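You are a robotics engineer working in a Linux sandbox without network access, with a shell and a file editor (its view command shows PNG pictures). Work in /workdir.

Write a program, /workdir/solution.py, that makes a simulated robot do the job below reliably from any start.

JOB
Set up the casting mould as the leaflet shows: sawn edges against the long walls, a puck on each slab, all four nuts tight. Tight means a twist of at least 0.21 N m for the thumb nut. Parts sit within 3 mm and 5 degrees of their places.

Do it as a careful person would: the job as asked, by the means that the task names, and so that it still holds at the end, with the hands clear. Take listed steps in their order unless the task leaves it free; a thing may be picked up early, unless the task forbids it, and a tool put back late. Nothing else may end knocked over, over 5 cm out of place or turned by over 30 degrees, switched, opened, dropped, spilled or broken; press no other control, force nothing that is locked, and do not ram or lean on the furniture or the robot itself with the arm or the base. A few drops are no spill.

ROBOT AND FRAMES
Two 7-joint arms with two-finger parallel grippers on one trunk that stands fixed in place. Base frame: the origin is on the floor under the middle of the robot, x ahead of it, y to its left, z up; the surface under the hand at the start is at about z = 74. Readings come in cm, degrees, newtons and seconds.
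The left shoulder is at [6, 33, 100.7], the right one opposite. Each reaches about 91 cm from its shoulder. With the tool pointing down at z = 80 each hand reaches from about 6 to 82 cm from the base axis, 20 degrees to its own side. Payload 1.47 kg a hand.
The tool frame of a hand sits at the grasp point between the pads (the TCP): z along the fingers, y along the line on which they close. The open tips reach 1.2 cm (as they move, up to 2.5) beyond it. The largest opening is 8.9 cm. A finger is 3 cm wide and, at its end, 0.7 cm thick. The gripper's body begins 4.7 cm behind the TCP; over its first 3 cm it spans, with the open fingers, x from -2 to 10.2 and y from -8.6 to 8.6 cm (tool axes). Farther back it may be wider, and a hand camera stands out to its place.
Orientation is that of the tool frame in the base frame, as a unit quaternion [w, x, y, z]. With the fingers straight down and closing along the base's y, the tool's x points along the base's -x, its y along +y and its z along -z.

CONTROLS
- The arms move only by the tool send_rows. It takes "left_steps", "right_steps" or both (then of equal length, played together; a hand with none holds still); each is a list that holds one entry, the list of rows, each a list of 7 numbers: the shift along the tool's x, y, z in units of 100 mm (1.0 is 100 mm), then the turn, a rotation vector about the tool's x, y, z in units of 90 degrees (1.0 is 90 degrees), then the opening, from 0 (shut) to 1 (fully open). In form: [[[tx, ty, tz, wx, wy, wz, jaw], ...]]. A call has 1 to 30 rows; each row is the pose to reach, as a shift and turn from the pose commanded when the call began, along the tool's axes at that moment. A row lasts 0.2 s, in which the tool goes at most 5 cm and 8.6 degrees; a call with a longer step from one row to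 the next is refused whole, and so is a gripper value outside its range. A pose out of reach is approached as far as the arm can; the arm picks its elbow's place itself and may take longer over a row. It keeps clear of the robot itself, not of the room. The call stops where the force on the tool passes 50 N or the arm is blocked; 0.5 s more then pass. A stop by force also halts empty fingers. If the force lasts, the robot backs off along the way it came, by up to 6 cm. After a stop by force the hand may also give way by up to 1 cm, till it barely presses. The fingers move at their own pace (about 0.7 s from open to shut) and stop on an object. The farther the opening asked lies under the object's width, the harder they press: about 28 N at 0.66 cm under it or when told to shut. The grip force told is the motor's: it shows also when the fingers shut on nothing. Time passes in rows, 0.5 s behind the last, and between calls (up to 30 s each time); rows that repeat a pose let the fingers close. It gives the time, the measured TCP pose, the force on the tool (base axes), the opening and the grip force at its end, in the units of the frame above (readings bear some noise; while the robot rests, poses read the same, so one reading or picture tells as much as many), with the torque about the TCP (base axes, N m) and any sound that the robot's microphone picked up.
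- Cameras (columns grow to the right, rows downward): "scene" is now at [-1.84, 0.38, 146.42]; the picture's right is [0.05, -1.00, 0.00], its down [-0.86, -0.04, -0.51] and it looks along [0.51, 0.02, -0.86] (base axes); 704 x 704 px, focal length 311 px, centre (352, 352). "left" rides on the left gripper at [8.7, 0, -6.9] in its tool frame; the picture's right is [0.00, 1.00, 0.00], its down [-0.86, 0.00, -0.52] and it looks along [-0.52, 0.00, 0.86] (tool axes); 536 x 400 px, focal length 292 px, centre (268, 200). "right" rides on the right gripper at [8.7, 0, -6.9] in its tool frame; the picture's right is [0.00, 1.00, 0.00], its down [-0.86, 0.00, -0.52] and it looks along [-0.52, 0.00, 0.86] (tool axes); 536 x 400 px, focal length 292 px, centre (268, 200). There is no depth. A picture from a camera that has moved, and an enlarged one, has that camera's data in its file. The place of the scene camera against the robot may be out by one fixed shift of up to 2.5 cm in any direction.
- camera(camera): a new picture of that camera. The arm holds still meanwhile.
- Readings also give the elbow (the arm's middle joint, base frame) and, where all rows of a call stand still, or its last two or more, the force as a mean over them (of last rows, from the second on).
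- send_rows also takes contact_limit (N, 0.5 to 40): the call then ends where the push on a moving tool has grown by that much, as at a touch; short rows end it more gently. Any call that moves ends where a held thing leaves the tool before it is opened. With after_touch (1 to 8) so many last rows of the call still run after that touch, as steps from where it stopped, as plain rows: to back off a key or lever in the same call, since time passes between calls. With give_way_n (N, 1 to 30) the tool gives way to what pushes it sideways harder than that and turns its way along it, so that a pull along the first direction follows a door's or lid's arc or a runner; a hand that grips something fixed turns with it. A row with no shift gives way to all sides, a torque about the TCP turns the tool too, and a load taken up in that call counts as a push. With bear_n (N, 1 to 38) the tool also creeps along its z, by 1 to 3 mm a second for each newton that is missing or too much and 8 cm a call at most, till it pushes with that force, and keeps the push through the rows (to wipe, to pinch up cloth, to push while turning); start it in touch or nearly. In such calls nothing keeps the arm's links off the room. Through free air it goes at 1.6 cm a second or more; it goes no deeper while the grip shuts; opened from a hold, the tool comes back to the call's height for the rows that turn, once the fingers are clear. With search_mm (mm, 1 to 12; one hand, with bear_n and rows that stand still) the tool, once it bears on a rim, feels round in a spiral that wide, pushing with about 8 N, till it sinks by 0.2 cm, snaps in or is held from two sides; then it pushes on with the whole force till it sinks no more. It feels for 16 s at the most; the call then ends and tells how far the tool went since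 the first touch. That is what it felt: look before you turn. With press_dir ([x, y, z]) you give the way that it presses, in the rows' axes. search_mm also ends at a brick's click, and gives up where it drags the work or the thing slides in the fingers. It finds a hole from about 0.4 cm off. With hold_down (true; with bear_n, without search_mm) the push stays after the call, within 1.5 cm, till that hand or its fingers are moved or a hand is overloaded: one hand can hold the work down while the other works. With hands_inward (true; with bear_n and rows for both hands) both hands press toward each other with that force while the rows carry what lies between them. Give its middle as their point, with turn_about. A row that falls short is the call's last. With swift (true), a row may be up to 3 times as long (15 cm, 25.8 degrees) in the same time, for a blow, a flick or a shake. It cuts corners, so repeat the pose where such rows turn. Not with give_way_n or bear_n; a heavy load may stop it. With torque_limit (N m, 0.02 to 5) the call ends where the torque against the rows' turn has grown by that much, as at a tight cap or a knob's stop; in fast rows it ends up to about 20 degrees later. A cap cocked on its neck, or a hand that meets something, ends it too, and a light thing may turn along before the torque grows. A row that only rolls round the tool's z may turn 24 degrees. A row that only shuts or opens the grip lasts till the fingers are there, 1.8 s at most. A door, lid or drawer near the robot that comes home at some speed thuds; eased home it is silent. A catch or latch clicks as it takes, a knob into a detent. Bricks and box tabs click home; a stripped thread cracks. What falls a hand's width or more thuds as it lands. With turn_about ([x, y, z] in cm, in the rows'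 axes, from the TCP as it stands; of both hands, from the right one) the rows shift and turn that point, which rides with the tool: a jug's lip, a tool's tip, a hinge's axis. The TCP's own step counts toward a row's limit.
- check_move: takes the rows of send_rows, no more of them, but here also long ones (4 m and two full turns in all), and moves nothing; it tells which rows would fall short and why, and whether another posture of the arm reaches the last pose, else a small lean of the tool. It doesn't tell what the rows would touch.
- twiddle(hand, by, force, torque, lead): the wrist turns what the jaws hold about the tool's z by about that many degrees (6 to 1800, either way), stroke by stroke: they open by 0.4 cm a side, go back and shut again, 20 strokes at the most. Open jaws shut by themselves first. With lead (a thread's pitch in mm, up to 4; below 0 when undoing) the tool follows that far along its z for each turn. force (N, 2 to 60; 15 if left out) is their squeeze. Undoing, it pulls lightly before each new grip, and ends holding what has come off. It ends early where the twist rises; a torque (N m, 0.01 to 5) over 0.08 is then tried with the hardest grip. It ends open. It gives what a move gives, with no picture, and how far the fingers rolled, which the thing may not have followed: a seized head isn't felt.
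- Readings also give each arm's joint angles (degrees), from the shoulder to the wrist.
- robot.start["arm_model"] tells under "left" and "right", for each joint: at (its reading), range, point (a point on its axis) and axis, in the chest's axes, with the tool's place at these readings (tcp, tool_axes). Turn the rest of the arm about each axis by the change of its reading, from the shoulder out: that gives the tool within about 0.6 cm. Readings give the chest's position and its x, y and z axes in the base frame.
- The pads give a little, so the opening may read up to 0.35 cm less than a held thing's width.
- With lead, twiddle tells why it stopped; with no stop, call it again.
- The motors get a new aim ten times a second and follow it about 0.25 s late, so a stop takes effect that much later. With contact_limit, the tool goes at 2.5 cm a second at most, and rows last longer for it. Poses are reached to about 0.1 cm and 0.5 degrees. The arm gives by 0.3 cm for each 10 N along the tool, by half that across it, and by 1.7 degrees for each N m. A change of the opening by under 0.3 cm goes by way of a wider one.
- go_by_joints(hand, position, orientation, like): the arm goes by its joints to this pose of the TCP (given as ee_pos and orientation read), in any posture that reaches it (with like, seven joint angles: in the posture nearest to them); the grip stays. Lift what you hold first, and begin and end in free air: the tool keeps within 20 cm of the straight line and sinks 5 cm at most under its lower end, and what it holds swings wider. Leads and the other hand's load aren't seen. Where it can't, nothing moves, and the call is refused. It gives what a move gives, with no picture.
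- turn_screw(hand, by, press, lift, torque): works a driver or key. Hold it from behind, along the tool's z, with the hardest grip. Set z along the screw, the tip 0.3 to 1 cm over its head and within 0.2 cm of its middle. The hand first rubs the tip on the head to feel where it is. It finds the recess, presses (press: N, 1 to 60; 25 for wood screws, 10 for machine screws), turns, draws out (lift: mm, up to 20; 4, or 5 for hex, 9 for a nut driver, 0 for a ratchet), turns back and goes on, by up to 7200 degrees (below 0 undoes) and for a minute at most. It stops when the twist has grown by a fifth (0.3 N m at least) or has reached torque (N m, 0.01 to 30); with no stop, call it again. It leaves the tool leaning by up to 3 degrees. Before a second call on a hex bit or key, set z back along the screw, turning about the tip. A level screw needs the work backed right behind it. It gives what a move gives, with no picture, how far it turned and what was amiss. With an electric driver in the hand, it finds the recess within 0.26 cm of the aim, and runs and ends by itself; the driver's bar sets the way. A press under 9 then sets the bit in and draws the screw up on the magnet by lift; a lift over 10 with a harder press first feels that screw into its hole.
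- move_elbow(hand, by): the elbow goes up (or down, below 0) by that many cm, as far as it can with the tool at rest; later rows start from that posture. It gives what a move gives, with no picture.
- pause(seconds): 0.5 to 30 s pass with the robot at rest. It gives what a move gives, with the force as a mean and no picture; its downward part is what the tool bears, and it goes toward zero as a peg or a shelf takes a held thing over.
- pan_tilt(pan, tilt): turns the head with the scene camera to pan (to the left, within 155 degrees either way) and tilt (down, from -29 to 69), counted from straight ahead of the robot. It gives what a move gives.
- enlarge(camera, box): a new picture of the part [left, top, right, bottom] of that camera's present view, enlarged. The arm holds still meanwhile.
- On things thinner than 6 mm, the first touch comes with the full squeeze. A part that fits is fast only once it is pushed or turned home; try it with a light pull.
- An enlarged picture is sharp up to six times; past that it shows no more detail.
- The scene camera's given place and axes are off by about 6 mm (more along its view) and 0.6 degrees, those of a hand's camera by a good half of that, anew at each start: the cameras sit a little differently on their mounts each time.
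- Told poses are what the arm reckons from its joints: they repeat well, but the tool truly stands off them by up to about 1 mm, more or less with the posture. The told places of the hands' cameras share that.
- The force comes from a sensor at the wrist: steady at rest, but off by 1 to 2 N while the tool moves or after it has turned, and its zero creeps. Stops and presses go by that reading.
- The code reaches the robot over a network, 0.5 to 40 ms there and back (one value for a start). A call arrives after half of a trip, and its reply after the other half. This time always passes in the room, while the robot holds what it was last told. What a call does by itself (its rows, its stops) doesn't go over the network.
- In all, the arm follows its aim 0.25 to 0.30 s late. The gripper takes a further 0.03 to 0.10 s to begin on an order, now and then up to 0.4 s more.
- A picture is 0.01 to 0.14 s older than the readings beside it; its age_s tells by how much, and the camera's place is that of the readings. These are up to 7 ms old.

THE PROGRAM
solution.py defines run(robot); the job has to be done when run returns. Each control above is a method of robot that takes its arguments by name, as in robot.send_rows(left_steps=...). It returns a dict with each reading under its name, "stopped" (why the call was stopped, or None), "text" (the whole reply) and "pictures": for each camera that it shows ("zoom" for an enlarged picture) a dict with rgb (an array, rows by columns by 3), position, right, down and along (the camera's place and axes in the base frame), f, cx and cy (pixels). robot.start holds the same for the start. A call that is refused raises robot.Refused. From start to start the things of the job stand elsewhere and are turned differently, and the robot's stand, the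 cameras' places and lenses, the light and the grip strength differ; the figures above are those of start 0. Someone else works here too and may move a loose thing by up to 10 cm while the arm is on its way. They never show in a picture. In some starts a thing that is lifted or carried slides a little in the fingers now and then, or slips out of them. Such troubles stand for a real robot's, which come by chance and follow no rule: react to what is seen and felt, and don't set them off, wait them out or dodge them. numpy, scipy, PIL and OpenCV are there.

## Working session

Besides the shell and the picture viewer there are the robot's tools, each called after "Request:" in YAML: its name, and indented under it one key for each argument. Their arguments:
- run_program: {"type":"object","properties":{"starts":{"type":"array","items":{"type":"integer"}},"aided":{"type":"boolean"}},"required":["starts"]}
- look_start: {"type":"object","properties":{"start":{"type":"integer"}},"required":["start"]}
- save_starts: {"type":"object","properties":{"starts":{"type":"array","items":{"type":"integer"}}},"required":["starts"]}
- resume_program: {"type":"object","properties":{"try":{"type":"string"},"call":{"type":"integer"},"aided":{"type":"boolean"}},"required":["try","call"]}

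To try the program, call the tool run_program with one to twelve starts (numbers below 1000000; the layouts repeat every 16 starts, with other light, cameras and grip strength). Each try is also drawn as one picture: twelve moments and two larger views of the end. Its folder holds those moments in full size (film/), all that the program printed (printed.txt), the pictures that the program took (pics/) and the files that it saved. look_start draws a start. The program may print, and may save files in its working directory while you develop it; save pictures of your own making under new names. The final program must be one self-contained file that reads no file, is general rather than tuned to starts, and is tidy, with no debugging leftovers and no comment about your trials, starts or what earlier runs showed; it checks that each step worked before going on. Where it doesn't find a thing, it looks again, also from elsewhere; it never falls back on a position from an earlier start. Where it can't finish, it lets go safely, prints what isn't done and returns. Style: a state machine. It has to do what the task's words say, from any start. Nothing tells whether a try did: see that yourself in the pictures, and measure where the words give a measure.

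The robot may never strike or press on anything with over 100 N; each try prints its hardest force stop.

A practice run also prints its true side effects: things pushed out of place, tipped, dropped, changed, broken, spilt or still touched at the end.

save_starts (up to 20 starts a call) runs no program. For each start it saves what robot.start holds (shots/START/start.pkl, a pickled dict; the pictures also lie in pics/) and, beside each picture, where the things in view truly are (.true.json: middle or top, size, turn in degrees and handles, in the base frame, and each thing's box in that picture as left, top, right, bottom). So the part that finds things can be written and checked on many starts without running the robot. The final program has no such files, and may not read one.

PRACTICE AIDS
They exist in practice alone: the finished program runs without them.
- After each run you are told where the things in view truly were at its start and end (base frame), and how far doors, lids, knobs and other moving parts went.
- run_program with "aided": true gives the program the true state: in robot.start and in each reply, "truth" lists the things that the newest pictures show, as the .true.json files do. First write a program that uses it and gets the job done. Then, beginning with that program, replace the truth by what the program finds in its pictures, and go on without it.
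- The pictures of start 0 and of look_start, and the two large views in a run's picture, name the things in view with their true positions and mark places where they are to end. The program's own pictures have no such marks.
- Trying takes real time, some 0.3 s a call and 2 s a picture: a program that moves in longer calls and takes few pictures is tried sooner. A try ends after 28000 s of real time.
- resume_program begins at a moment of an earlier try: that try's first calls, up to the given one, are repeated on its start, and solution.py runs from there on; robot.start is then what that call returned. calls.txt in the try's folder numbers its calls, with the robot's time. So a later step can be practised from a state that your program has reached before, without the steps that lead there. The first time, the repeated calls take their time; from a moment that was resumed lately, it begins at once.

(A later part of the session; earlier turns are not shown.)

```bash
cd /workdir && cat src/00*.py src/10_math.py src/20_kin.py src/30_shapes.py
```

```text
import copy
import functools
import itertools

import cv2
import numpy as np
from scipy import ndimage
from scipy.spatial.transform import Rotation

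cv2.setNumThreads(1)

# ---------------------------------------------------------------------------
# Poses: 4 x 4 matrices, lengths in cm, angles in degrees
# ---------------------------------------------------------------------------

X, Y, Z = np.eye(3)


def unit(v):
    return v / (np.linalg.norm(v, axis=-1, keepdims=True) + 1e-12)


def pose(R=None, p=(0, 0, 0)):
    T = np.eye(4)
    T[:3, 3] = p
    if R is not None:
        T[:3, :3] = R
    return T


def shift(*p):
    return pose(p=p[0] if len(p) == 1 else p)


def turn(axis, degrees):
    return pose(cv2.Rodrigues(np.radians(degrees) * np.asarray(axis, float))[0])


def inv(T):
    return pose(T[:3, :3].T, -T[:3, :3].T @ T[:3, 3])


def apply(T, points):
    return np.asarray(points, float) @ T[:3, :3].T + T[:3, 3]


def rotvec(T):
    return np.degrees(Rotation.from_matrix(T[:3, :3]).as_rotvec())


def to_vector(T):
    """Shift and rotation vector of a pose, as six numbers."""
    return np.r_[T[:3, 3], rotvec(T)]


def from_vector(v):
    return pose(cv2.Rodrigues(np.radians(np.asarray(v[3:], float)))[0], v[:3])


def apart(A, B):
    """Distance and angle between two poses."""
    cosine = (np.sum(A[:3, :3] * B[:3, :3]) - 1) / 2
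    return np.linalg.norm(A[:3, 3] - B[:3, 3]), np.degrees(np.arccos(np.clip(cosine, -1, 1)))


def between(A, B, share):
    return A @ from_vector(share * to_vector(inv(A) @ B))


def angle(a, b):
    return np.degrees(np.arccos(np.clip(np.sum(unit(a) * unit(b), axis=-1), -1, 1)))


def turned_about(T, point, axis, degrees):
    return shift(point) @ turn(axis, degrees) @ shift(-np.asarray(point)) @ T


def raised(T, height):
    return shift(0, 0, height) @ T


def heading(v):
    return np.degrees(np.arctan2(v[1], v[0]))


def tool_pose(p, facing, lean=0.0):
    """Fingers down, camera on the side `facing`; a lean raises the camera and draws the wrist back."""
    return shift(np.asarray(p, float)) @ turn(Z, facing) @ turn(X, 180) @ turn(Y, lean)


# ---------------------------------------------------------------------------
# Arm kinematics
# ---------------------------------------------------------------------------

UPPER_ARM = np.array([5.25, 0.0, 29.3])
FOREARM = np.array([-7.75, 0.0, 34.25])
WRIST_TO_TCP = np.array([-7.6, 0.0, 24.68])
HALF_TURN = np.diag([-1.0, -1.0, 1.0])


def about(axis, radians):
    """Stack of rotation matrices about the coordinate axis with that index."""
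    i, j = (axis + 1) % 3, (axis + 2) % 3
    R = np.zeros(np.shape(radians) + (3, 3))
    R[..., axis, axis] = 1
    R[..., i, i] = R[..., j, j] = np.cos(radians)
    R[..., j, i] = np.sin(radians)
    R[..., i, j] = -R[..., j, i]
    return R


class Kinematics:
    SWIVELS = np.radians([-25, -10, 5, 20, 35, 50, 65, 80])

    def __init__(self, model, chest):
        self.shoulder = np.array(chest) + model["point"][0]
        self.side = np.sign(self.shoulder[1])
        self.sense = np.sign(model["axis"][0][2])
        self.low, self.high = np.array(model["range"]).T

    def forward(self, joints):
        """Elbow, wrist and tool pose at these joint angles."""
        q, s = np.radians(joints), self.sense
        R = about(2, s * q[0]) @ about(1, q[1]) @ about(2, s * q[2])
        elbow = self.shoulder + R @ UPPER_ARM
        R = R @ about(1, q[3])
        wrist = elbow + R @ FOREARM
        R = R @ about(2, s * q[4]) @ about(1, q[5])
        return elbow, wrist, pose(R @ about(2, s * q[6]) @ HALF_TURN, wrist + R @ WRIST_TO_TCP)

    def links(self, joints):
        """Both ends and the radius of each link down to the gripper."""
        elbow, wrist, T = self.forward(joints)
        top, flange = apply(T, [[0, 0, -25], [0, 0, -15]])
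        return [(self.shoulder, elbow, 7.0), (elbow, wrist, 7.0), (wrist, top, 5.5), (top, flange, 4.5)]

    def balls(self, joints):
        """Middles and radii of balls that cover the links."""
        return np.vstack([np.c_[np.linspace(a, b, 7), np.full(7, r)] for a, b, r in self.links(joints)])

    def postures(self, tools):
        """Joint angles (poses x swivels x 7) that reach the poses, and their strain (inf: no way)."""
        tools = np.asarray(tools).reshape(-1, 1, 4, 4)
        z = tools[..., :3, 2]
        top = tools[..., :3, 3] - WRIST_TO_TCP[2] * z - self.shoulder
        a, b = np.linalg.norm(UPPER_ARM), np.linalg.norm(FOREARM)
        bend_a, bend_b = np.arcsin(UPPER_ARM[0] / a), -np.arcsin(FOREARM[0] / b)
        swivel = self.SWIVELS[None, :, None]
        fore = unit(top) + 0 * swivel
        for _ in range(9):
            offset = unit(fore - z * np.sum(fore * z, -1, keepdims=True))
            wrist = top + WRIST_TO_TCP[0] * offset
            span = np.linalg.norm(wrist, axis=-1, keepdims=True)
            line = wrist / span
            left = unit(np.cross(Z, line))
            out = np.cos(swivel) * np.cross(line, left) + np.sin(swivel) * self.side * left
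            at_wrist = np.arccos(np.clip((b * b + span ** 2 - a * a) / (2 * b * span), -1, 1)) + bend_b
            fore = np.cos(at_wrist) * line - np.sin(at_wrist) * out
        settled = np.sum(offset * unit(fore - z * np.sum(fore * z, -1, keepdims=True)), -1) > 0.9995
        at_shoulder = np.arccos(np.clip((a * a + span ** 2 - b * b) / (2 * a * span), -1, 1)) + bend_a
        upper = np.cos(at_shoulder) * line + np.sin(at_shoulder) * out
        hinge = np.cross(out, line)
        R3 = np.stack([np.cross(hinge, upper), hinge, upper], -1)
        R4 = np.stack([np.cross(hinge, fore), hinge, fore], -1)
        q1, q2, q3 = self.euler(R3)
        q5, q6, q7 = self.euler(np.swapaxes(R4, -1, -2) @ tools[..., :3, :3] @ HALF_TURN)
        behind = np.abs(q1) + np.abs(q3) > 200
        q1, q3 = (np.where(behind, q - 180 * np.sign(q), q) for q in (q1, q3))
        q = np.stack([q1, np.where(behind, -q2, q2), q3, np.degrees(at_shoulder + at_wrist)[..., 0], q5, q6, q7], -1)
        room = np.minimum(q - self.low, self.high - q).min(-1)
        slack = a + b - span[..., 0]
        strain = (0.6 * (self.SWIVELS - 0.4) ** 2 + np.clip(1 - room / 35, 0, 1) ** 2 * 3
                  + np.clip(1 - slack / 5, 0, 1) ** 2 * 4 + np.clip(1 - q6 / 40, 0, 1) ** 2 * 4
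                  + (q5 / 120) ** 4)
        return q, np.where(settled & (room > 6) & (slack > 0.6) & (q6 > 12) & (span[..., 0] > 20), strain, np.inf)

    def euler(self, R):
        return (self.sense * np.degrees(np.arctan2(R[..., 1, 2], R[..., 0, 2])),
                np.degrees(np.arccos(np.clip(R[..., 2, 2], -1, 1))),
                self.sense * np.degrees(np.arctan2(R[..., 2, 1], -R[..., 2, 0])))

    def strain(self, tools):
        return self.postures(tools)[1].min(-1)


    def joints(self, tool):
        q, strain = self.postures(tool)
        return q[0, strain[0].argmin()]


def gap_between_balls(a, b):
    return (np.linalg.norm(a[:, None, :3] - b[None, :, :3], axis=2) - a[:, None, 3] - b[None, :, 3]).min()

# ---------------------------------------------------------------------------
# Shapes of the kit and of the gripper
# ---------------------------------------------------------------------------

PLATE = (19.0, 30.0, 1.5)
STUD_X, STUD_Y, STUD_HEIGHT, STUD_RADIUS = 7.4, 6.25, 5.5, 0.39
HOLE_RADIUS = 0.475
GROOVE_STEP, GROOVE_WIDTH, GROOVE_DEPTH = 12.5, 1.15, 0.7
LIVE_EDGE = [1.78, 2.07, 2.16, 1.86, 1.46, 1.36, 1.66, 1.96, 2.06, 1.86, 1.47, 1.08, 0.78, 0.86, 1.19]
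KNOB_RADIUS, KNOB_FOOT, COLLAR_RADIUS, BORE_RADIUS = 1.58, -0.3, 0.7, 0.46
BOARD = (-22.0, 11.0, -43.5, 43.5)
TABLE_TOP, BOARD_THICKNESS, MAT_THICKNESS = 74.0, 1.4, 0.2
BOARD_TOP = TABLE_TOP + BOARD_THICKNESS
PLATE_TOP = BOARD_TOP + MAT_THICKNESS + PLATE[2]
PAD_HALF_WIDTH, PAD_THICKNESS, PAD_LENGTH, FULL_GAP = 1.55, 0.78, 3.8, 8.88


class Solids:
    """Boxes and cylinders, each as a pose, half sizes and a flag that tells a cylinder."""

    def __init__(self, items=(), arrays=None):
        self.T, self.half, self.round = arrays or (np.array([i[0] for i in items]).reshape(-1, 4, 4),
                                                   np.array([i[1] for i in items], float).reshape(-1, 3),
                                                   np.array([i[2] for i in items], bool))

    def moved(self, T):
        return Solids(arrays=(T @ self.T, self.half, self.round))

    def grown(self, margin):
        return Solids(arrays=(self.T, self.half + margin, self.round))

    def subset(self, keep):
        return Solids(arrays=(self.T[keep], self.half[keep], self.round[keep]))

    def near(self, point, reach):
        return self.subset(self.distances(np.reshape(point, (1, 3)))[:, 0] < reach)

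    @staticmethod
    def joined(groups):
        groups = [Solids(), *groups]
        return Solids(arrays=tuple(np.concatenate([getattr(g, k) for g in groups]) for k in ("T", "half", "round")))

    def local(self, points):
        return (points[None] - self.T[:, None, :3, 3]) @ self.T[:, :3, :3]

    def distances(self, points):
        """Signed distance of every point from every solid."""
        q = np.abs(self.local(points))
        q[self.round, :, 0] = np.hypot(q[self.round, :, 0], q[self.round, :, 1])
        q[self.round, :, 1] = -99
        q -= self.half[:, None]
        outside = np.maximum(q, 0)
        deepest = np.maximum(np.maximum(q[..., 0], q[..., 1]), q[..., 2])
        return np.sqrt(np.einsum("spk,spk->sp", outside, outside)) + np.minimum(deepest, 0)

    def distance(self, points):
        return self.distances(points).min(0, initial=99.0)

    def nearest(self, points, enough):
        """The least distance of any point, if that is under `enough`."""
        extent = np.einsum("sij,sj->si", np.abs(self.T[:, :3, :3]), self.half) + enough
        low, high = self.T[:, :3, 3] - extent, self.T[:, :3, 3] + extent
        points = points[np.all((points > low.min(0, initial=1e9)) & (points < high.max(0, initial=-1e9)), 1)]
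        if not len(points):
            return enough
        close = np.all((low < points.max(0)) & (high > points.min(0)), 1)
        return min(enough, self.subset(close).distance(points).min())

    def first_hit(self, starts, ends):
        """For each segment, the share of its way at which it meets a solid (inf: never)."""
        a = self.local(starts)
        d = self.local(np.broadcast_to(ends, starts.shape)) - a
        d[np.abs(d) < 1e-9] = 1e-9
        middle, half = -a / d, self.half[:, None] / np.abs(d)
        ar, dr = a[self.round, :, :2], d[self.round, :, :2]
        square = np.sum(dr * dr, -1)
        nearest = -np.sum(ar * dr, -1) / square
        chord = (self.half[self.round, :1] ** 2 - np.sum((ar + nearest[..., None] * dr) ** 2, -1)) / square
        middle[self.round, :, :2] = nearest[..., None]
        half[self.round, :, :2] = (np.sign(chord) * np.sqrt(np.abs(chord)))[..., None]
        low, high = middle - half, middle + half
        enter = np.maximum(np.maximum(low[..., 0], low[..., 1]), np.maximum(low[..., 2], 0))
        leave = np.minimum(np.minimum(high[..., 0], high[..., 1]), np.minimum(high[..., 2], 1))
        return np.where(enter < leave, enter, np.inf).min(0, initial=np.inf)

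    def corners(self):
        signs = np.array(list(itertools.product((-1, 1), repeat=3)), float)
        ring = np.array([[np.cos(a), np.sin(a), z] for a in np.radians(range(0, 360, 30)) for z in (-1, 1)])
        return np.vstack([apply(T, (ring if r else signs) * h) for T, h, r in zip(self.T, self.half, self.round)])


class Hull:
    """Solids with points on their edges, to tell how near two things come."""

    def __init__(self, solids, points=None):
        self.solids, self.points = solids, solids.corners() if points is None else points

    def moved(self, T):
        return Hull(self.solids.moved(T), apply(T, self.points))

    def near(self, point, reach):
        return Hull(self.solids.near(point, reach), self.points[np.linalg.norm(self.points - point, axis=1) < reach])

    @staticmethod
    def joined(hulls):
        return Hull(Solids.joined([h.solids for h in hulls]), np.vstack([np.zeros((0, 3))] + [h.points for h in hulls]))

    def gap(self, other, enough=3.0):
        return min(self.solids.nearest(other.points, enough), other.solids.nearest(self.points, enough))


def block(x0, x1, y0, y1, z0, z1):
    low, high = np.array([x0, y0, z0]), np.array([x1, y1, z1])
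    return shift((low + high) / 2), np.abs(high - low) / 2, False


def cylinder(x, y, radius, z0, z1):
    return shift(x, y, (z0 + z1) / 2), (radius, radius, (z1 - z0) / 2), True


def rod(a, b, radius):
    return *beam(a, b, unit(np.cross(b - a, [0.3, 0.9, 0.1])), radius, radius)[:2], True


def beam(a, b, across, half_width, half_thickness):
    a, b = np.array(a, float), np.array(b, float)
    along = unit(b - a)
    R = np.column_stack([across, np.cross(along, across), along])
    return pose(R, (a + b) / 2), (half_width, half_thickness, np.linalg.norm(b - a) / 2), False


class Shape:
    """What a thing is made of (solids) and what can be seen of it (points along its edges).

    Each edge point has its tangent and, for both faces that meet there, the normal, the extent and
    whether the face has the thing's colour. Points with a radius lie on the axis of a round edge.
    """

    def __init__(self, name, colour, solids, spacing=0.3):
        self.name, self.colour, self.spacing = name, colour, spacing
        self.solids = Solids(solids)
        self.corners = self.solids.corners()
        self.half = np.abs(self.corners).max(0)
        self.round = bool(self.solids.round.all())
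        self.flips = [np.eye(4)]
        self.rows = np.zeros((0, 18))

    point = property(lambda self: self.rows[:, 0:3])
    tangent = property(lambda self: self.rows[:, 3:6])
    normals = property(lambda self: self.rows[:, 6:12].reshape(-1, 2, 3))
    extents = property(lambda self: self.rows[:, 12:14])
    tinted = property(lambda self: self.rows[:, 14:16] > 0)
    radius = property(lambda self: self.rows[:, 16])
    length = property(lambda self: self.rows[:, 17])

    def hull(self):
        return Hull(self.solids, np.vstack([self.corners, self.point[::2]]))

    def edge(self, a, b, normals=np.zeros((2, 3)), extents=(9, 9), tinted=(0, 0), radius=0.0):
        a, b = np.array(a, float), np.array(b, float)
        size = np.linalg.norm(b - a)
        n = max(1, round(size / self.spacing))
        rest = np.r_[unit(b - a), np.ravel(normals), extents, tinted, radius, size / n]
        self.rows = np.vstack([self.rows] + [np.r_[a + (b - a) * (k + 0.5) / n, rest] for k in range(n)])

    def prism(self, outline, low, high, breadth, face=1, sides=1, levels=(1, -1)):
        """Edges of an outline (material to its left) that is drawn up from low to high."""
        corners = np.c_[outline, np.zeros(len(outline))]
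        steps = np.roll(corners, -1, 0) - corners
        normals, sizes = np.cross(unit(steps), Z), np.linalg.norm(steps, axis=1)
        sides = np.broadcast_to(sides, len(corners))
        for i, a in enumerate(corners):
            for up in levels:
                lift = Z * (high if up > 0 else low)
                self.edge(a + lift, a + steps[i] + lift, (up * Z, normals[i]), (breadth, high - low),
                          (face, sides[i]) if sides[i] >= 0 else (0, 0))
            if np.cross(normals[i - 1], normals[i])[2] > 0.7:
                self.edge(a + low * Z, a + high * Z, normals[[i - 1, i]], sizes[[i - 1, i]],
                          sides[[i - 1, i]] if min(sides[[i - 1, i]]) >= 0 else (0, 0))
        return self

    def hole(self, x, radius, low, high):
        return self.prism(circle(radius, 16)[::-1] + [x, 0], low, high, 0.8, sides=-1)

    def same_when_flipped(self, *axes):
        self.flips += [turn(axis, 180) for axis in axes]
        return self


def circle(radius, n):
    a = np.arange(n) * 2 * np.pi / n
    return np.c_[np.cos(a), np.sin(a)] * radius / np.cos(np.pi / n)


def rectangle(x0, x1, y0, y1):
    return [(x0, y0), (x1, y0), (x1, y1), (x0, y1)]


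def plain_bar(name, colour, x, y, z, sides=1):
    shape = Shape(name, colour, [block(-x, x, -y, y, -z, z)]).same_when_flipped(X, Y, Z)
    return shape.prism(rectangle(-x, x, -y, y), -z, z, 2 * y, sides=sides)


def long_wall():
    x, y, z = 14.5, 1.2, 1.7
    floor = y - GROOVE_DEPTH
    outline, sides, cuts = [(-x, y), (-x, -y), (x, -y), (x, y)], [1, 1, 1, 1], [x]
    for middle in (GROOVE_STEP, 0, -GROOVE_STEP):
        a, b = middle + GROOVE_WIDTH / 2, middle - GROOVE_WIDTH / 2
        outline += [(a, y), (a, floor), (b, floor), (b, y)]
        sides += [-1, -1, -1, 1]
        cuts += [a, b]
    ribs = [block(a, b, -y, y, -z, z) for a, b in np.reshape(cuts + [-x], (-1, 2))]
    shape = Shape("long wall", "blue", [block(-x, x, -y, floor, -z, z)] + ribs).same_when_flipped(Y)
    shape.prism(outline, -z, z, 2 * y, sides=sides)
    return shape.hole(STUD_Y, HOLE_RADIUS, -z, z).hole(-STUD_Y, HOLE_RADIUS, -z, z)


def clamp_bar():
    shape = plain_bar("clamp bar", "steel", 9.0, 1.3, 0.6, sides=0)
    return shape.hole(STUD_X, HOLE_RADIUS, -0.6, 0.6).hole(-STUD_X, HOLE_RADIUS, -0.6, 0.6)


def slab(colour):
    x, y, z = 5.6, 2.19, 0.9
    xs = np.linspace(-x, x, len(LIVE_EDGE))
    strips = [block(xs[i], xs[i + 2], -y, min(LIVE_EDGE[i:i + 3]), -z, z) for i in range(0, len(xs) - 1, 2)]
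    outline = [(-x, -y), (x, -y), *zip(xs[::-1], LIVE_EDGE[::-1])]
    sides = [1, 1] + [0] * (len(xs) - 1) + [1]
    return Shape(colour + " slab", colour, strips).prism(outline, -z, z, 3.5, sides=sides)


def puck():
    shape = Shape("puck", "dark", [cylinder(0, 0, 1.2, -0.8, 0.8)]).same_when_flipped(X)
    for side in (1, -1):
        shape.edge(-0.8 * Z, 0.8 * Z, tinted=(1, 1), radius=side * 1.2)
    return shape.prism(circle(1.2, 32), -0.8, 0.8, 2.0)


def thumb_nut():
    solids = [cylinder(0, 0, KNOB_RADIUS, KNOB_FOOT, 1.1), cylinder(0, 0, COLLAR_RADIUS, -1.1, KNOB_FOOT)]
    shape = Shape("thumb nut", "red", solids)
    for side in (1, -1):
        shape.edge(KNOB_FOOT * Z, 1.1 * Z, tinted=(1, 1), radius=side * (KNOB_RADIUS + 0.04))
        shape.edge(-1.1 * Z, KNOB_FOOT * Z, radius=side * COLLAR_RADIUS)
    shape.prism(circle(KNOB_RADIUS, 41), KNOB_FOOT, 1.1, 2.0)
    shape.prism(circle(COLLAR_RADIUS, 16), -1.1, KNOB_FOOT, 1.0, sides=-1, levels=(-1,))
    return shape.hole(0, BORE_RADIUS, -1.1, 1.1)


def stud_places():
    return [(a * STUD_X, b * STUD_Y) for a in (1, -1) for b in (1, -1)]


def base_plate(bevel=0.18):
    x, y, z = PLATE[0] / 2, PLATE[1] / 2, PLATE[2]
    studs = [cylinder(a, b, STUD_RADIUS, 0, STUD_HEIGHT) for a, b in stud_places()]
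    shape = Shape("base plate", "white", [block(-x, x, -y, y, -z, 0)] + studs, 0.5)
    corners = np.c_[rectangle(bevel - x, x - bevel, bevel - y, y - bevel), np.zeros(4)]
    for a, b in zip(corners, np.roll(corners, -1, 0)):
        for up, level in ((1, -bevel), (-1, bevel - z)):
            shape.edge(a + level * Z, b + level * Z, (up * Z, np.cross(unit(b - a), Z)), (9, z), (1, 0), bevel)
    shape.spacing = 0.25
    for a, b in stud_places():
        for side in (1, -1):
            shape.edge((a, b, 0.4), (a, b, STUD_HEIGHT - 0.2), radius=side * STUD_RADIUS)
    return shape


def kit_board():
    """The board that the kit comes on, with its rails and racks, from the middle of the mat."""
    rails = [block(x - 0.5, x + 0.5, 20.3, 31.2, 0, 1.0) for x in (-5, 5)]
    racks = [block(x - 3, x + 3, y + side * 0.6, y + side * 1.1, 0, 0.8)
             for x, y in ((2.5, -35.8), (2.5, -40.3), (-13.5, -38.0)) for side in (1, -1)]
    shape = Shape("board", None, [block(*BOARD, -BOARD_THICKNESS, 0)] + rails + racks, 0.6)
    for T, (x, y, z) in zip(shape.solids.T, shape.solids.half):
        shape.prism(np.array(rectangle(-x, x, -y, y)) + T[:2, 3], T[2, 3] - z, T[2, 3] + z, 2 * min(x, y), levels=(1,))
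    return shape


def tip_reach(gap):
    """How far the finger tips stand out beyond the TCP at this opening."""
    return np.sqrt(5.5 ** 2 - (gap / 2 - 0.894) ** 2) - 3.0


def fingers(gap):
    tip, inner, items = tip_reach(gap), gap / 2, []
    knee = [np.interp(gap, (0, 2.68, 4.88, 8.88), v) for v in ((4.7, 5.9, 6.8, 8.0), (-4.3, -4.8, -5.4, -6.8))]
    for s in (1, -1):
        items += [block(-PAD_HALF_WIDTH, PAD_HALF_WIDTH, s * inner, s * (inner + PAD_THICKNESS), tip - PAD_LENGTH, tip),
                  block(-0.8, 0.8, s * (inner + 0.3), s * (inner + 1.3), tip - 4.5, tip - 0.95),
                  block(-1.4, 1.4, s * (inner + 0.3), s * (inner + 1.7), tip - 5.5, tip - 3.8),
                  beam((0, s * (inner + 1.1), tip - 4.5), (0, s * knee[0], knee[1]), X, 0.9, 0.7),
                  beam((0, s * (inner + 1.0), tip - 4.5), (0, s * 2.0, -7.5), X, 1.4, 0.65),
                  beam((0, s * knee[0], knee[1] + 0.3), (0, s * 3.5, -9.0), X, 0.8, 0.7)]
    return Solids(items)


def finger_outline(gap):
    """The edges of the open fingers that the hand's own camera sees against the room."""
    tip, inner = tip_reach(gap), gap / 2
    shape = Shape("fingers", "black", [block(-1, 1, -1, 1, -12, -10)], 0.15)
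    for s in (1, -1):
        for a, b, normals in (((-1, inner, tip - 0.19), (1, inner, tip - 0.19), (-Y, Z)),
                              ((-1.44, inner, tip - 3), (-1.44, inner, tip - 0.6), (-Y, -X)),
                              ((1.5, inner + 0.87, tip - 3.3), (1.5, inner + 0.87, tip - 2.3), (X, Y)),
                              ((1.5, inner + 0.76, tip - 1.5), (1.5, inner + 0.76, tip - 0.5), (X, Y)),
                              ((1.4, inner + 0.2, tip - 0.08), (1.4, inner + 0.55, tip - 0.08), (X, Z))):
            mirror = np.array([1, s, 1])
            shape.edge(a * mirror, b * mirror, normals * mirror, tinted=(1, 1))
    return shape


HAND_CAMERA = shift(8.7, 0, -6.96) @ turn(Y, -31.2) @ turn(Z, 90)
HAND_BODY = Solids([block(-2.0, 2.9, -5.1, 5.1, -8, -4.7), block(-2.6, 3.2, -5.1, 5.1, -11, -7),
                    block(-3.5, 3.7, -5.0, 5.0, -15, -10), block(-5.5, -2.5, -1.7, 1.7, -12, -8),
                    beam((3.5, 0, -12), (9, 0, -8.5), Y, 0.7, 0.6), beam((8.95, 0, -7.3), (10.0, 0, -9.1), Y, 1.3, 1.3),
                    cylinder(0, 0, 4.2, -22, -15), block(-1, 1, -5.4, 5.4, -17.5, -15)])


@functools.lru_cache(None)
def gripper_at(millimetres):
    return Hull(Solids.joined([fingers(millimetres / 10), HAND_BODY]))


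def gripper(gap):
    return gripper_at(round(10 * float(np.clip(gap, 0, FULL_GAP))))


LONG_WALL, SHORT_WALL = long_wall(), plain_bar("short wall", "blue", 6.8, 0.5, 1.7)
RED_SLAB, YELLOW_SLAB = slab("red"), slab("yellow")
PUCK, BAR, NUT = puck(), clamp_bar(), thumb_nut()
BASE_PLATE, KIT_BOARD = base_plate(), kit_board()
SLABS = (RED_SLAB, YELLOW_SLAB)
KIT = {LONG_WALL: 2, SHORT_WALL: 3, RED_SLAB: 2, YELLOW_SLAB: 2, BAR: 2, NUT: 4, PUCK: 4}


def ways_to_lie(shape):
    """The orientations in which a shape can rest, the usual ones first."""
    if shape.round:
        sideways = [turn(Z, a) @ turn(X, 65 if shape is NUT else 80) for a in range(0, 360, 45)]
        return [np.eye(4), *sideways] + [turn(X, 180)] * (shape is NUT)
    if shape in SLABS:
        return [turn(Z, a) @ turn(X, roll) for roll in (0, 180, 90, -90) for a in (0, 180)]
    return [turn(X, roll) for roll in ((0, 180, 90, -90) if shape is LONG_WALL else (0, 90, 40, -40))]


class Body:
    """A thing at a pose."""

    def __init__(self, shape, T):
        self.shape, self.T = shape, T

    p = property(lambda self: self.T[:3, 3])

    def solids(self):
        return self.shape.solids.moved(self.T)

    def hull(self):
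        return self.shape.hull.moved(self.T)cat: 'src/00*.py': No such file or directory
```

```bash
cd /workdir && cat src/40_vision.py src/45_find.py
```

```text
# ---------------------------------------------------------------------------
# Pictures, and fitting shapes to their edges
# ---------------------------------------------------------------------------

COARSE = 8


def ramp(value, low, high):
    return np.clip((value - low) / (high - low), 0, 1)


def colour_mask(rgb, colour):
    """How well each pixel fits a colour of the kit, from 0 to 1."""
    r, g, b = np.moveaxis(np.log(rgb + 6), -1, 0)
    ruddy, warm = r - g, g - b
    if colour == "blue":
        return ramp(b - r, 0.15, 0.4)
    if colour == "red":
        return ramp(ruddy - 0.15 * warm, 0.25, 0.45)
    if colour == "scarlet":
        return ramp(ruddy - 0.6 * warm, 0.62, 0.78)
    if colour == "yellow":
        return ramp(warm, 0.38, 0.6) * ramp(ruddy, 0.55, 0.43)
    level, grey = g - np.percentile(g[::4, ::4], 60), ramp(np.abs(r - b), 0.3, 0.12)
    if colour == "white":
        return grey * ramp(level, -0.15, 0.2)
    if colour == "steel":
        return grey * ramp(level, -0.75, -0.45)
    if colour == "black":
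        return ramp(level, -0.4, -1.1)
    return np.maximum(grey * ramp(level, -0.1, -0.35), ramp(level, -0.8, -1.3) * ramp(np.abs(r - b - 0.2), 0.6, 0.45))


class Camera:
    """What has been learnt about a camera: how it sits on its mount, and its colour cast."""

    def __init__(self, name):
        self.name, self.mount, self.balance = name, np.zeros(6), np.ones(3, np.float32)
        self.mount_spread = np.array([2.0] * 3 + [0.8] * 3 if name == "scene" else [0.4] * 3 + [0.5] * 3)
        self.jitter = np.array([0.03] * 3 + [0.02] * 3 if name == "scene" else [0.06] * 3 + [0.08] * 3)


class View:
    """One picture, with the robot's parts that may hide things in it."""

    def __init__(self, picture, camera, blockers):
        axes = np.column_stack([picture[k] for k in ("right", "down", "along")])
        self.told = pose(Rotation.from_matrix(axes).as_matrix(), picture["position"])
        self.f, self.centre = picture["f"], np.array([picture["cx"], picture["cy"]]) - 0.5
        self.raw = np.asarray(picture["rgb"])
        self.rgb = cv2.GaussianBlur(self.raw.astype(np.float32), (0, 0), 0.6)
        self.size = np.array(self.rgb.shape[1::-1])
        self.camera, self.blockers, self.masks = camera, blockers, {}
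        self.own, self.jitter = np.zeros(6), camera.jitter

    @property
    def T(self):
        return self.told @ from_vector(self.camera.mount) @ from_vector(self.own)

    def twin(self):
        """The same picture, with a pose that can be fitted without changing this one."""
        twin = copy.copy(self)
        twin.own = self.own.copy()
        return twin

    def project(self, points):
        q = apply(inv(self.T), points)
        return self.centre + self.f * q[..., :2] / np.maximum(q[..., 2:], 1e-3)

    def inside(self, pixels, margin=0):
        return np.all((pixels >= margin) & (pixels <= self.size - 1 - margin), -1)

    def shows(self, points, solids=None):
        """Which points lie in the picture with nothing in front of them."""
        eye = self.T[:3, 3]
        seen = self.inside(self.project(points), 2)
        if seen.any():
            solids = Solids.joined([self.blockers] + ([solids] if solids else []))
            spots = points[seen]
            middle = spots.mean(0)
            towards = solids.T[:, :3, 3] - middle
            way = eye - middle
            off = np.linalg.norm(towards - np.clip(towards @ way / (way @ way), 0, 1)[:, None] * way, axis=1)
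            spread = np.linalg.norm(spots - middle, axis=1).max()
            solids = solids.subset(off < spread + np.linalg.norm(solids.half, axis=1))
            rays = unit(eye - spots)
            seen[seen] = np.isinf(solids.first_hit(spots + 0.12 * rays, eye - 0.5 * rays))
        return seen

    def unblocked(self):
        """A coarse image of where the robot is not in the way."""
        u, v = np.meshgrid(*(np.arange(0, n + COARSE, COARSE) for n in self.size))
        rays = unit(np.c_[(np.c_[u.ravel(), v.ravel()] - self.centre) / self.f, np.ones(u.size)])
        hits = [self.blockers.first_hit(apply(self.T, 1.5 * r), apply(self.T, 120 * r)) for r in np.array_split(rays, 8)]
        return cv2.erode(np.isinf(np.concatenate(hits)).reshape(u.shape).astype(np.float32), np.ones((3, 3)))

    def open_at(self, pixels):
        return self.inside(pixels) & (self.sample(self.unblocked, pixels / COARSE) > 0.5)

    @staticmethod
    def sample(image, pixels):
        count = pixels.size // 2
        grid = np.zeros((count // 256 + 1, 256, 2), np.float32)
        grid.reshape(-1, 2)[:count] = np.clip(pixels.reshape(-1, 2), -9, 9999)
        values = cv2.remap(image, grid, None, cv2.INTER_LINEAR, borderMode=cv2.BORDER_REPLICATE)
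        return values.reshape(-1, *image.shape[2:])[:count].reshape(pixels.shape[:-1] + image.shape[2:])

    def mask(self, colour):
        if colour not in self.masks:
            self.masks[colour] = colour_mask(self.rgb * self.camera.balance, colour).astype(np.float32)
        return self.masks[colour]


class Outline:
    """The edge points of a body that a view shows."""

    def __init__(self, view, body, scenery, by_colour=False):
        shape, R = body.shape, body.T[:3, :3]
        sight = apply(inv(body.T), view.T[:3, 3]) - shape.point
        scale = view.f / np.linalg.norm(sight, axis=1)
        sight = unit(sight)
        facing = np.einsum("nfk,nk->nf", shape.normals, sight)
        front = facing > 0
        barrel, rounded = ~shape.normals.any((1, 2)), shape.radius != 0
        flank = unit(np.cross(shape.tangent, sight))
        outward = np.where(barrel[:, None], flank * np.sign(shape.radius)[:, None], shape.normals.sum(1))
        flank *= np.sign(np.sum(flank * outward, 1, keepdims=True) + 1e-9)
        rim = barrel | (front[:, 0] != front[:, 1])
        points = shape.point + np.where(rim[:, None], flank, unit(outward)) * np.abs(shape.radius)[:, None]
        breadth = np.where(front, facing * shape.extents * scale[:, None], 99).min(1)
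        if by_colour:
            shown = (facing > 0.1) & shape.tinted
            mirroring = (shown & (facing < 0.35) & (facing * shape.extents > 0.3)).any(1) & (shape.colour == "blue")
            keep = ((shown[:, 0] != shown[:, 1]) & ~mirroring) | (barrel & shape.tinted[:, 0])
            beyond = np.where(shown[:, :1], shape.normals[:, 1], shape.normals[:, 0])
            outward = np.where(barrel[:, None], outward, beyond)
        else:
            keep = (rim | (front.all(1) & ~rounded)) & ((breadth > 3) | (rim & (breadth < 0.5)))
        keep &= np.abs(np.sum(shape.tangent * sight, 1)) < 0.97
        self.whole = np.sum(shape.length[keep])
        keep[keep] = view.shows(apply(body.T, points[keep]), Solids.joined([scenery, body.solids().grown(-0.06)]))
        self.view, self.body, self.points, self.scale = view, body, points[keep], scale[keep]
        self.index, self.length = np.flatnonzero(keep), shape.length[keep]
        world = apply(body.T, self.points)
        self.pixels = view.project(world)
        along = (view.project(world + 0.01 * shape.tangent[keep] @ R.T) - self.pixels) / 0.01
        self.along = unit(along)
        self.normal = self.along[:, ::-1] * [1, -1]
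        away = view.project(world + 0.01 * outward[keep] @ R.T) - self.pixels
        self.normal *= np.sign(np.sum(away * self.normal, 1, keepdims=True) + 1e-12)
        self.share = np.minimum(np.linalg.norm(along, axis=1) * self.length / 10, np.minimum(1, self.length / 0.6))
        self.by_colour = by_colour
        self.offset, self.found = np.zeros(len(world)), np.zeros(len(world), bool)

    def profiles(self, image, steps):
        line = self.pixels[:, None] + steps[None, :, None] * self.normal[:, None]
        return sum(View.sample(image, line + k * self.along[:, None]) for k in (-1, 0, 1)) / 3

    def search(self, reach):
        """Looks across each edge point, as far as `reach` cm, for the edge in the picture."""
        if not len(self.points):
            return self
        limit = np.maximum(reach * self.scale, 2.0)[:, None]
        steps = np.arange(-np.ceil(limit.max()) - 4, np.ceil(limit.max()) + 4.1, 0.5)
        if self.by_colour:
            line = self.profiles(self.view.mask(self.body.shape.colour), steps)
            slope, least = -ndimage.gaussian_filter1d(line, 2.0, axis=1, order=1), 0.06
        else:
            line = self.profiles(self.view.rgb, steps)
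            change = ndimage.gaussian_filter1d(line, 1.0, axis=1, order=1)
            slope, least = np.sqrt(np.square(change) @ np.float32([0.3, 0.5, 0.2])), 1.5
        before, here, after = slope[:, :-2], slope[:, 1:-1], slope[:, 2:]
        steps = steps[1:-1]
        peak = (here >= before) & (here > after) & (here > least) & (np.abs(steps) <= limit)
        peak &= here > 0.5 * ndimage.maximum_filter1d(here, 13, axis=1)
        merit = peak * np.sqrt(np.clip(here, 0, 10 * least)) * np.exp(-(steps / limit) ** 2)
        rows, best = np.arange(len(merit)), merit.argmax(1)
        a, b, c = before[rows, best], here[rows, best], after[rows, best]
        self.found = merit[rows, best] > 0
        self.offset = steps[best] + 0.5 * np.clip(0.5 * (c - a) / np.maximum(2 * b - a - c, 1e-6), -1, 1)
        return self

    def misfit(self):
        """Pixel distances from the found edges, the points, and how the distances grow as they move."""
        camera = self.view.T
        world = apply(self.body.T, self.points)
        q = apply(inv(camera), world)
        slant = q[:, :2] / q[:, 2:]
        miss = np.sum((self.view.centre + self.view.f * slant - self.pixels) * self.normal, 1) - self.offset
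        gradient = np.c_[self.normal, -np.sum(self.normal * slant, 1)] * self.view.f / q[:, 2:]
        return miss, world, gradient @ camera[:3, :3].T

    def matched(self, tolerance):
        """Length of the outline that lies within `tolerance` cm (or a pixel) of an edge in the picture."""
        return np.sum(self.length[self.found & (np.abs(self.offset) < np.maximum(1.0, tolerance * self.scale))])


class Freedom:
    """How far some bodies may be off together: three shifts and three turns in the axes of a frame."""

    def __init__(self, bodies, spread, frame=None):
        self.bodies = bodies if isinstance(bodies, list) else [bodies]
        self.frame = shift(self.bodies[0].p) if frame is None else frame
        self.spread, self.value = np.array(spread, float), np.zeros(6)
        self.doubt = self.spread

    def motion(self):
        return self.frame @ from_vector(self.value) @ inv(self.frame)


def lever(gradient, points, origin, axes):
    return np.c_[gradient @ axes, np.radians(np.cross(points - origin, gradient) @ axes)]


ROUGH = ((1.2, True), (0.7, True), (0.35, True))
FINE = ((0.2, False), (0.1, False), (0.06, False))


def fit(views, freedoms, scenery, stages, fixed=(), jitter=True, mounts=()):
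    """Moves bodies and cameras, within their freedom, till the edges lie on those in the pictures.

    `scenery` lists the bodies that may hide edges; `fixed` bodies are matched but stay.
    """
    bodies = list(dict.fromkeys([b for f in freedoms for b in f.bodies] + list(fixed)))
    origin = {b: b.T for b in bodies}
    shaky = list(views) if jitter else []
    blocks = ([(f, f.value, f.spread) for f in freedoms] + [(v, v.own, v.jitter) for v in shaky]
              + [(c, c.mount, c.mount_spread) for c in mounts])
    column = {owner: 6 * k for k, (owner, _, _) in enumerate(blocks)}
    prior = 1 / np.concatenate([spread for _, _, spread in blocks]) ** 2
    outlines, system = [], np.diag(prior)
    for reach, by_colour in stages:
        outlines = []
        for body in bodies:
            others = Solids.joined([b.solids() for b in scenery if b is not body])
            outlines += [Outline(v, body, others, by_colour and bool(body.shape.colour)).search(reach) for v in views]
        outlines = [o for o in outlines if o.found.any()]
        for tightness in (1.0, 0.6, 0.35, 0.25):
            system = np.diag(prior)
            pull = -prior * np.concatenate([value for _, value, _ in blocks])
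            for o in outlines:
                miss, points, gradient = o.misfit()
                noise = np.hypot(0.6, 0.04 * o.scale) if by_colour else np.hypot(0.25, 0.01 * o.scale)
                tolerance = np.maximum(tightness * reach * o.scale, 1.5 * noise)
                weight = o.found * o.share / noise ** 2 / (1 + (miss / tolerance) ** 2) ** 2
                owners = [f for f in freedoms if o.body in f.bodies]
                levers = [lever(gradient, points, apply(f.frame, f.value[:3]), f.frame[:3, :3]) for f in owners]
                eye = o.view.T
                for owner in (o.view, o.view.camera):
                    if owner in column:
                        owners.append(owner)
                        levers.append(-lever(gradient, points, eye[:3, 3], eye[:3, :3]))
                if owners:
                    J, at = np.hstack(levers), np.concatenate([column[w] + np.arange(6) for w in owners])
                    system[np.ix_(at, at)] += J.T @ (J * weight[:, None])
                    pull[at] -= J.T @ (weight * miss)
            for (_, value, _), step in zip(blocks, np.linalg.solve(system, pull).reshape(-1, 6)):
                value += step
            for body in bodies:
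                body.T = origin[body]
                for f in freedoms:
                    if body in f.bodies:
                        body.T = f.motion() @ body.T
    for f, doubt in zip(freedoms, np.sqrt(np.diag(np.linalg.inv(system))).reshape(-1, 6)):
        f.doubt = doubt
    return outlines



def agreement(views, body, scenery):
    """The share of a body's edges that the views bear out (0 to 1), and how many outlines' worth they show."""
    others = Solids.joined([b.solids() for b in scenery if b is not body])
    shares = []
    for by_colour, tolerance in ((True, 0.15), (False, 0.07)):
        outlines = [Outline(v, body, others, by_colour).search(1.5 * tolerance) for v in views]
        shown = sum(o.length.sum() for o in outlines)
        shares.append(sum(o.matched(tolerance) for o in outlines) / (shown + 0.5))
    return np.mean(shares), sum(o.length.sum() / (o.whole + 1e-6) for o in outlines)

# ---------------------------------------------------------------------------
# Finding things in pictures
# ---------------------------------------------------------------------------

def stencil(half_x, half_y, yaw, cell, reach):
    """A turned rectangle on a grid whose rows run along x."""
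    n = int(np.ceil(reach / cell))
    x, y = np.mgrid[-n:n + 1, -n:n + 1] * cell
    c, s = np.cos(np.radians(yaw)), np.sin(np.radians(yaw))
    inside = np.minimum(half_x - np.abs(c * x + s * y), half_y - np.abs(c * y - s * x))
    return np.clip(inside / cell + 0.5, 0, 1).astype(np.float32)


def lattice(*axes):
    return np.stack(np.meshgrid(*axes, indexing="ij"), -1)


def spot_plate(views):
    """The pose at which a pale rectangle of the plate's size stands out most, and by how much."""
    cell = 0.5
    grid = lattice(np.arange(25, 105, cell), np.arange(-50, 50, cell), [PLATE_TOP])[:, :, 0]
    paleness, count = np.zeros((2, *grid.shape[:2]), np.float32)
    for view in views:
        pixels = view.project(grid)
        seen, level = view.open_at(pixels), View.sample(view.rgb.min(-1), pixels)
        if seen.any():
            paleness += seen * np.minimum(level / np.percentile(level[seen], 98), 1) ** 2
            count += seen
    paleness, known = paleness / np.maximum(count, 1), np.float32(count > 0)
    best = (-1, None)
    for yaw in range(-45, 46, 3):
        core, inner, outer = (stencil(PLATE[0] / 2 + m, PLATE[1] / 2 + m, yaw, cell, 21) for m in (-0.3, 0.3, 2.0))
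        mean, square, around = (cv2.filter2D(paleness ** k, -1, area)
                                / np.maximum(cv2.filter2D(known, -1, area), least * area.sum())
                                for k, area, least in ((1, core, 0.7), (2, core, 0.7), (1, outer - inner, 0.1)))
        score = mean - around - np.sqrt(np.maximum(square - mean ** 2, 0))
        at = np.unravel_index(score.argmax(), score.shape)
        if score[at] > best[0]:
            best = (score[at], shift(grid[at]) @ turn(Z, yaw))
    return best


def balance_colours(views, plate):
    """Takes out each camera's colour cast, going by the white plate."""
    x, y, z = PLATE[0] / 2, PLATE[1] / 2, PLATE[2]
    top = lattice(np.arange(1 - x, x - 0.9, 0.5), np.arange(1 - y, y - 0.9, 0.5), [0]).reshape(-1, 3)
    front = lattice([-x], np.arange(1 - y, y - 0.9, 0.25), [-z / 2]).reshape(-1, 3)
    points = apply(plate.T, np.vstack([top, front]))
    for camera in {view.camera for view in views}:
        samples = np.vstack([View.sample(v.rgb, v.project(points))[v.shows(points, plate.solids())]
                             for v in views if v.camera is camera])
        samples = samples[(samples.max(1) < 240) & (samples.min(1) > 40)]
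        if len(samples) > 20:
            camera.balance = np.median(samples[:, 1:2] / samples, 0).astype(np.float32)
    for view in views:
        view.masks.clear()


def calibrate(views, plate, bodies=(), stages=FINE):
    """Fits the plate, the bodies and the cameras' mounts; a hand's camera also sees its open fingers."""
    own_fingers, close_ups = Body(finger_outline(FULL_GAP), shift(1000 * Z)), []
    cameras = list(dict.fromkeys(view.camera for view in views))
    for camera in cameras:
        for view in [v.twin() for v in views if v.camera is camera and camera.name != "scene"][:2]:
            view.told, view.blockers = own_fingers.T @ HAND_CAMERA, Solids()
            view.own, view.jitter = np.zeros(6), np.full(6, 0.01)
            close_ups.append(view)
            if not camera.mount.any():
                fit([view], [], [], ((0.6, True), (0.3, True), (0.1, True)), [own_fingers], mounts=[camera])
    freedoms = [Freedom(plate, [1, 1, 0.01, 0.01, 0.01, 3])] + [loose(b, 0.3) for b in bodies]
    fit(views + close_ups, freedoms, [plate, *bodies], stages, [own_fingers], stages is FINE, cameras)


def align_head(view, seen_at, plate, board):
    """Shifts the head's camera so that the plate, which it saw at `seen_at`, comes to where the hands saw it."""
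    head, tries = view.camera, []
    for slip in np.arange(-2.0, 2.1, 0.67):
        head.mount[:] = np.r_[(plate.p - seen_at + slip * X) @ view.told[:3, :3], 0, 0, 0]
        outlines = fit([view], [], [plate], ((0.5, False), (0.3, False)) + FINE, [plate, board], False, [head])
        tries.append((sum(o.matched(0.06) for o in outlines), head.mount.copy()))
    head.mount[:] = max(tries, key=lambda pair: pair[0])[1]


def silhouettes(view, bodies):
    """An image that holds, for each pixel, the number of the last of the bodies to cover it (0: none)."""
    image, eye = np.zeros(view.size[::-1], np.float32), inv(view.T)
    for number, body in enumerate(bodies, 1):
        corners = apply(body.T, body.shape.corners[:8] if body.shape is BASE_PLATE else body.shape.corners)
        if apply(eye, corners)[:, 2].min() > 0.5:
            outline = cv2.convexHull(view.project(corners).round().astype(np.int32))
            cv2.fillConvexPoly(image, outline, number)
            cv2.polylines(image, [outline], True, number, 3)
    return image


def evidence(view, shape, scenery):
    """Two images: where the view shows the shape's colour, and how much each pixel tells."""
    known = sorted((b for b in scenery if b.shape.colour), key=lambda b: (b.shape is not BASE_PLATE, b.p[2]))
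    cover, shown = silhouettes(view, known), view.mask(shape.colour).copy()
    weight = np.ones_like(shown)
    for number, body in enumerate(known, 1):
        here = cover == number
        if shape is NUT and body.shape is RED_SLAB:
            shown[here] = view.mask("scarlet")[here]
        elif body.shape.colour == shape.colour or (shape is BAR and body.shape is BASE_PLATE):
            weight[here] = 0
        elif body.shape is not BASE_PLATE:
            weight[here] = np.maximum(shown[here], 0.3)
    return np.dstack([shown * weight, weight])


def likely_places(views, shape, scenery, area, count):
    """Poses (the long axis along x) at which the views agree on something of the shape's colour and size."""
    cell = 0.4
    (x0, y0), (x1, y1), top = area
    grid = lattice(np.arange(x0, x1, cell), np.arange(y0, y1, cell), np.arange(TABLE_TOP + 0.5, top, 0.6))
    votes = np.zeros(grid.shape[:3] + (2,), np.float32)
    for view in views:
        pixels = view.project(grid)
        votes += View.sample(evidence(view, shape, scenery), pixels) * view.open_at(pixels)[..., None]
    filled = ramp(votes[..., 0] / (votes[..., 1] + 0.3), 0.4, 0.85)
    candidates = filled > 0
    filled[candidates] *= Solids.joined([b.solids() for b in scenery]).distance(grid[candidates]) > 0.3
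    plan = filled.max(2)
    half_x, half_y = shape.half[0], np.mean(shape.half[1:]) if shape is SHORT_WALL else 0.9 * shape.half[1]
    yaws = [0] if shape.round else np.arange(0, 180, 40 / half_x)
    scores = []
    for yaw in yaws:
        inner, outer = (stencil(half_x + m, half_y + m, yaw, cell, half_x + 2) for m in (-0.15, 0.9))
        scores.append(cv2.filter2D(plan, -1, inner / inner.sum() - 0.4 * (outer - inner) / np.sum(outer - inner),
                                   borderType=cv2.BORDER_CONSTANT))
    scores, places = np.array(scores), []
    while len(places) < count and scores.max() > 0.12:
        k, i, j = np.unravel_index(scores.argmax(), scores.shape)
        T = shift(*grid[i, j, 0, :2], 0) @ turn(Z, yaws[k])
        x, y, _ = np.moveaxis(apply(inv(T), grid[:, :, 0]), -1, 0)
        inside = (np.abs(x) < half_x + 0.3) & (np.abs(y) < half_y + 0.5)
        scores[:, inside] = 0
        mass = filled[inside] ** 4
        if mass.sum() > 0.01:
            heights = mass @ grid[0, 0, :, 2] / (mass.sum(1) + 1e-6)
            along, weight = x[inside], mass.sum(1)
            level = np.average(heights, weights=weight)
            slope = np.sum(weight * along * (heights - level)) / np.sum(weight * (along ** 2 + 2))
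            places.append(raised(T, level) @ turn(Y, 0 if shape.round else -np.degrees(np.arctan(slope))))
    return places


def loose(body, scale=1.0):
    """The freedom of a thing that may lie any way."""
    turns = [30, 30, 0.01] if body.shape.round else [20, 10, 10]
    return Freedom(body, scale * np.array([1.5, 1.5, 1.5, *turns]), body.T)


def best_views(views, body, scenery, count=5):
    """The views that show the most of a body."""
    others = Solids.joined([b.solids() for b in scenery if b is not body])
    points = apply(body.T, body.shape.point[::5]) + 0.3 * Z
    worth = [v.shows(points, others).mean() * (v.f / np.linalg.norm(v.T[:3, 3] - body.p)) ** 0.3 for v in views]
    return [views[k] for k in np.argsort(worth)[::-1][:count] if worth[k] > 0.3]


def identify(views, shape, place, scenery):
    """Tries each way in which the shape may lie at a place. Returns the best score and body."""
    scenery = [b for b in scenery if b.solids().distance(place[None, :3, 3])[0] < shape.half[0] + 8]
    views, best = best_views(views, Body(shape, place), scenery), (0.0, None)
    for number, way in enumerate(ways_to_lie(shape) if views else ()):
        if best[0] > SURE and number % (1 if len(shape.flips) == 4 or shape.round else 2) == 0:
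            break
        body = Body(shape, place @ way)
        twins = [view.twin() for view in views]
        fit(views, [loose(body)], scenery, ROUGH + FINE[:1], jitter=False)
        fit(twins, [loose(body, 0.3)], scenery, FINE[:2])
        best = max(best, (agreement(twins, body, scenery)[0], body), key=lambda pair: pair[0])
    return best


SURE, LIKELY = 0.85, 0.55


def find(views, shape, scenery, area, count):
    """Up to `count` more things of a shape, within an area given as two corners and a top."""
    found = []
    for place in likely_places(views, shape, scenery, area, count + 3):
        if sum(score > SURE - 0.1 for score, _ in found) >= count:
            break
        score, body = identify(views, shape, place, scenery + [b for _, b in found])
        if score > LIKELY and all(body.hull().gap(b.hull()) > -0.4 for b in scenery):
            found = [(s, b) for s, b in found if s >= score or body.hull().gap(b.hull()) > -0.01]
            if all(np.linalg.norm(body.p - b.p) > 0.8 and body.hull().gap(b.hull()) > -0.4 for _, b in found):
                found.append((score, body))
    found.sort(key=lambda pair: -pair[0])
    for score, body in found:
        body.score = score
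    return [body for _, body in found[:count]]
```

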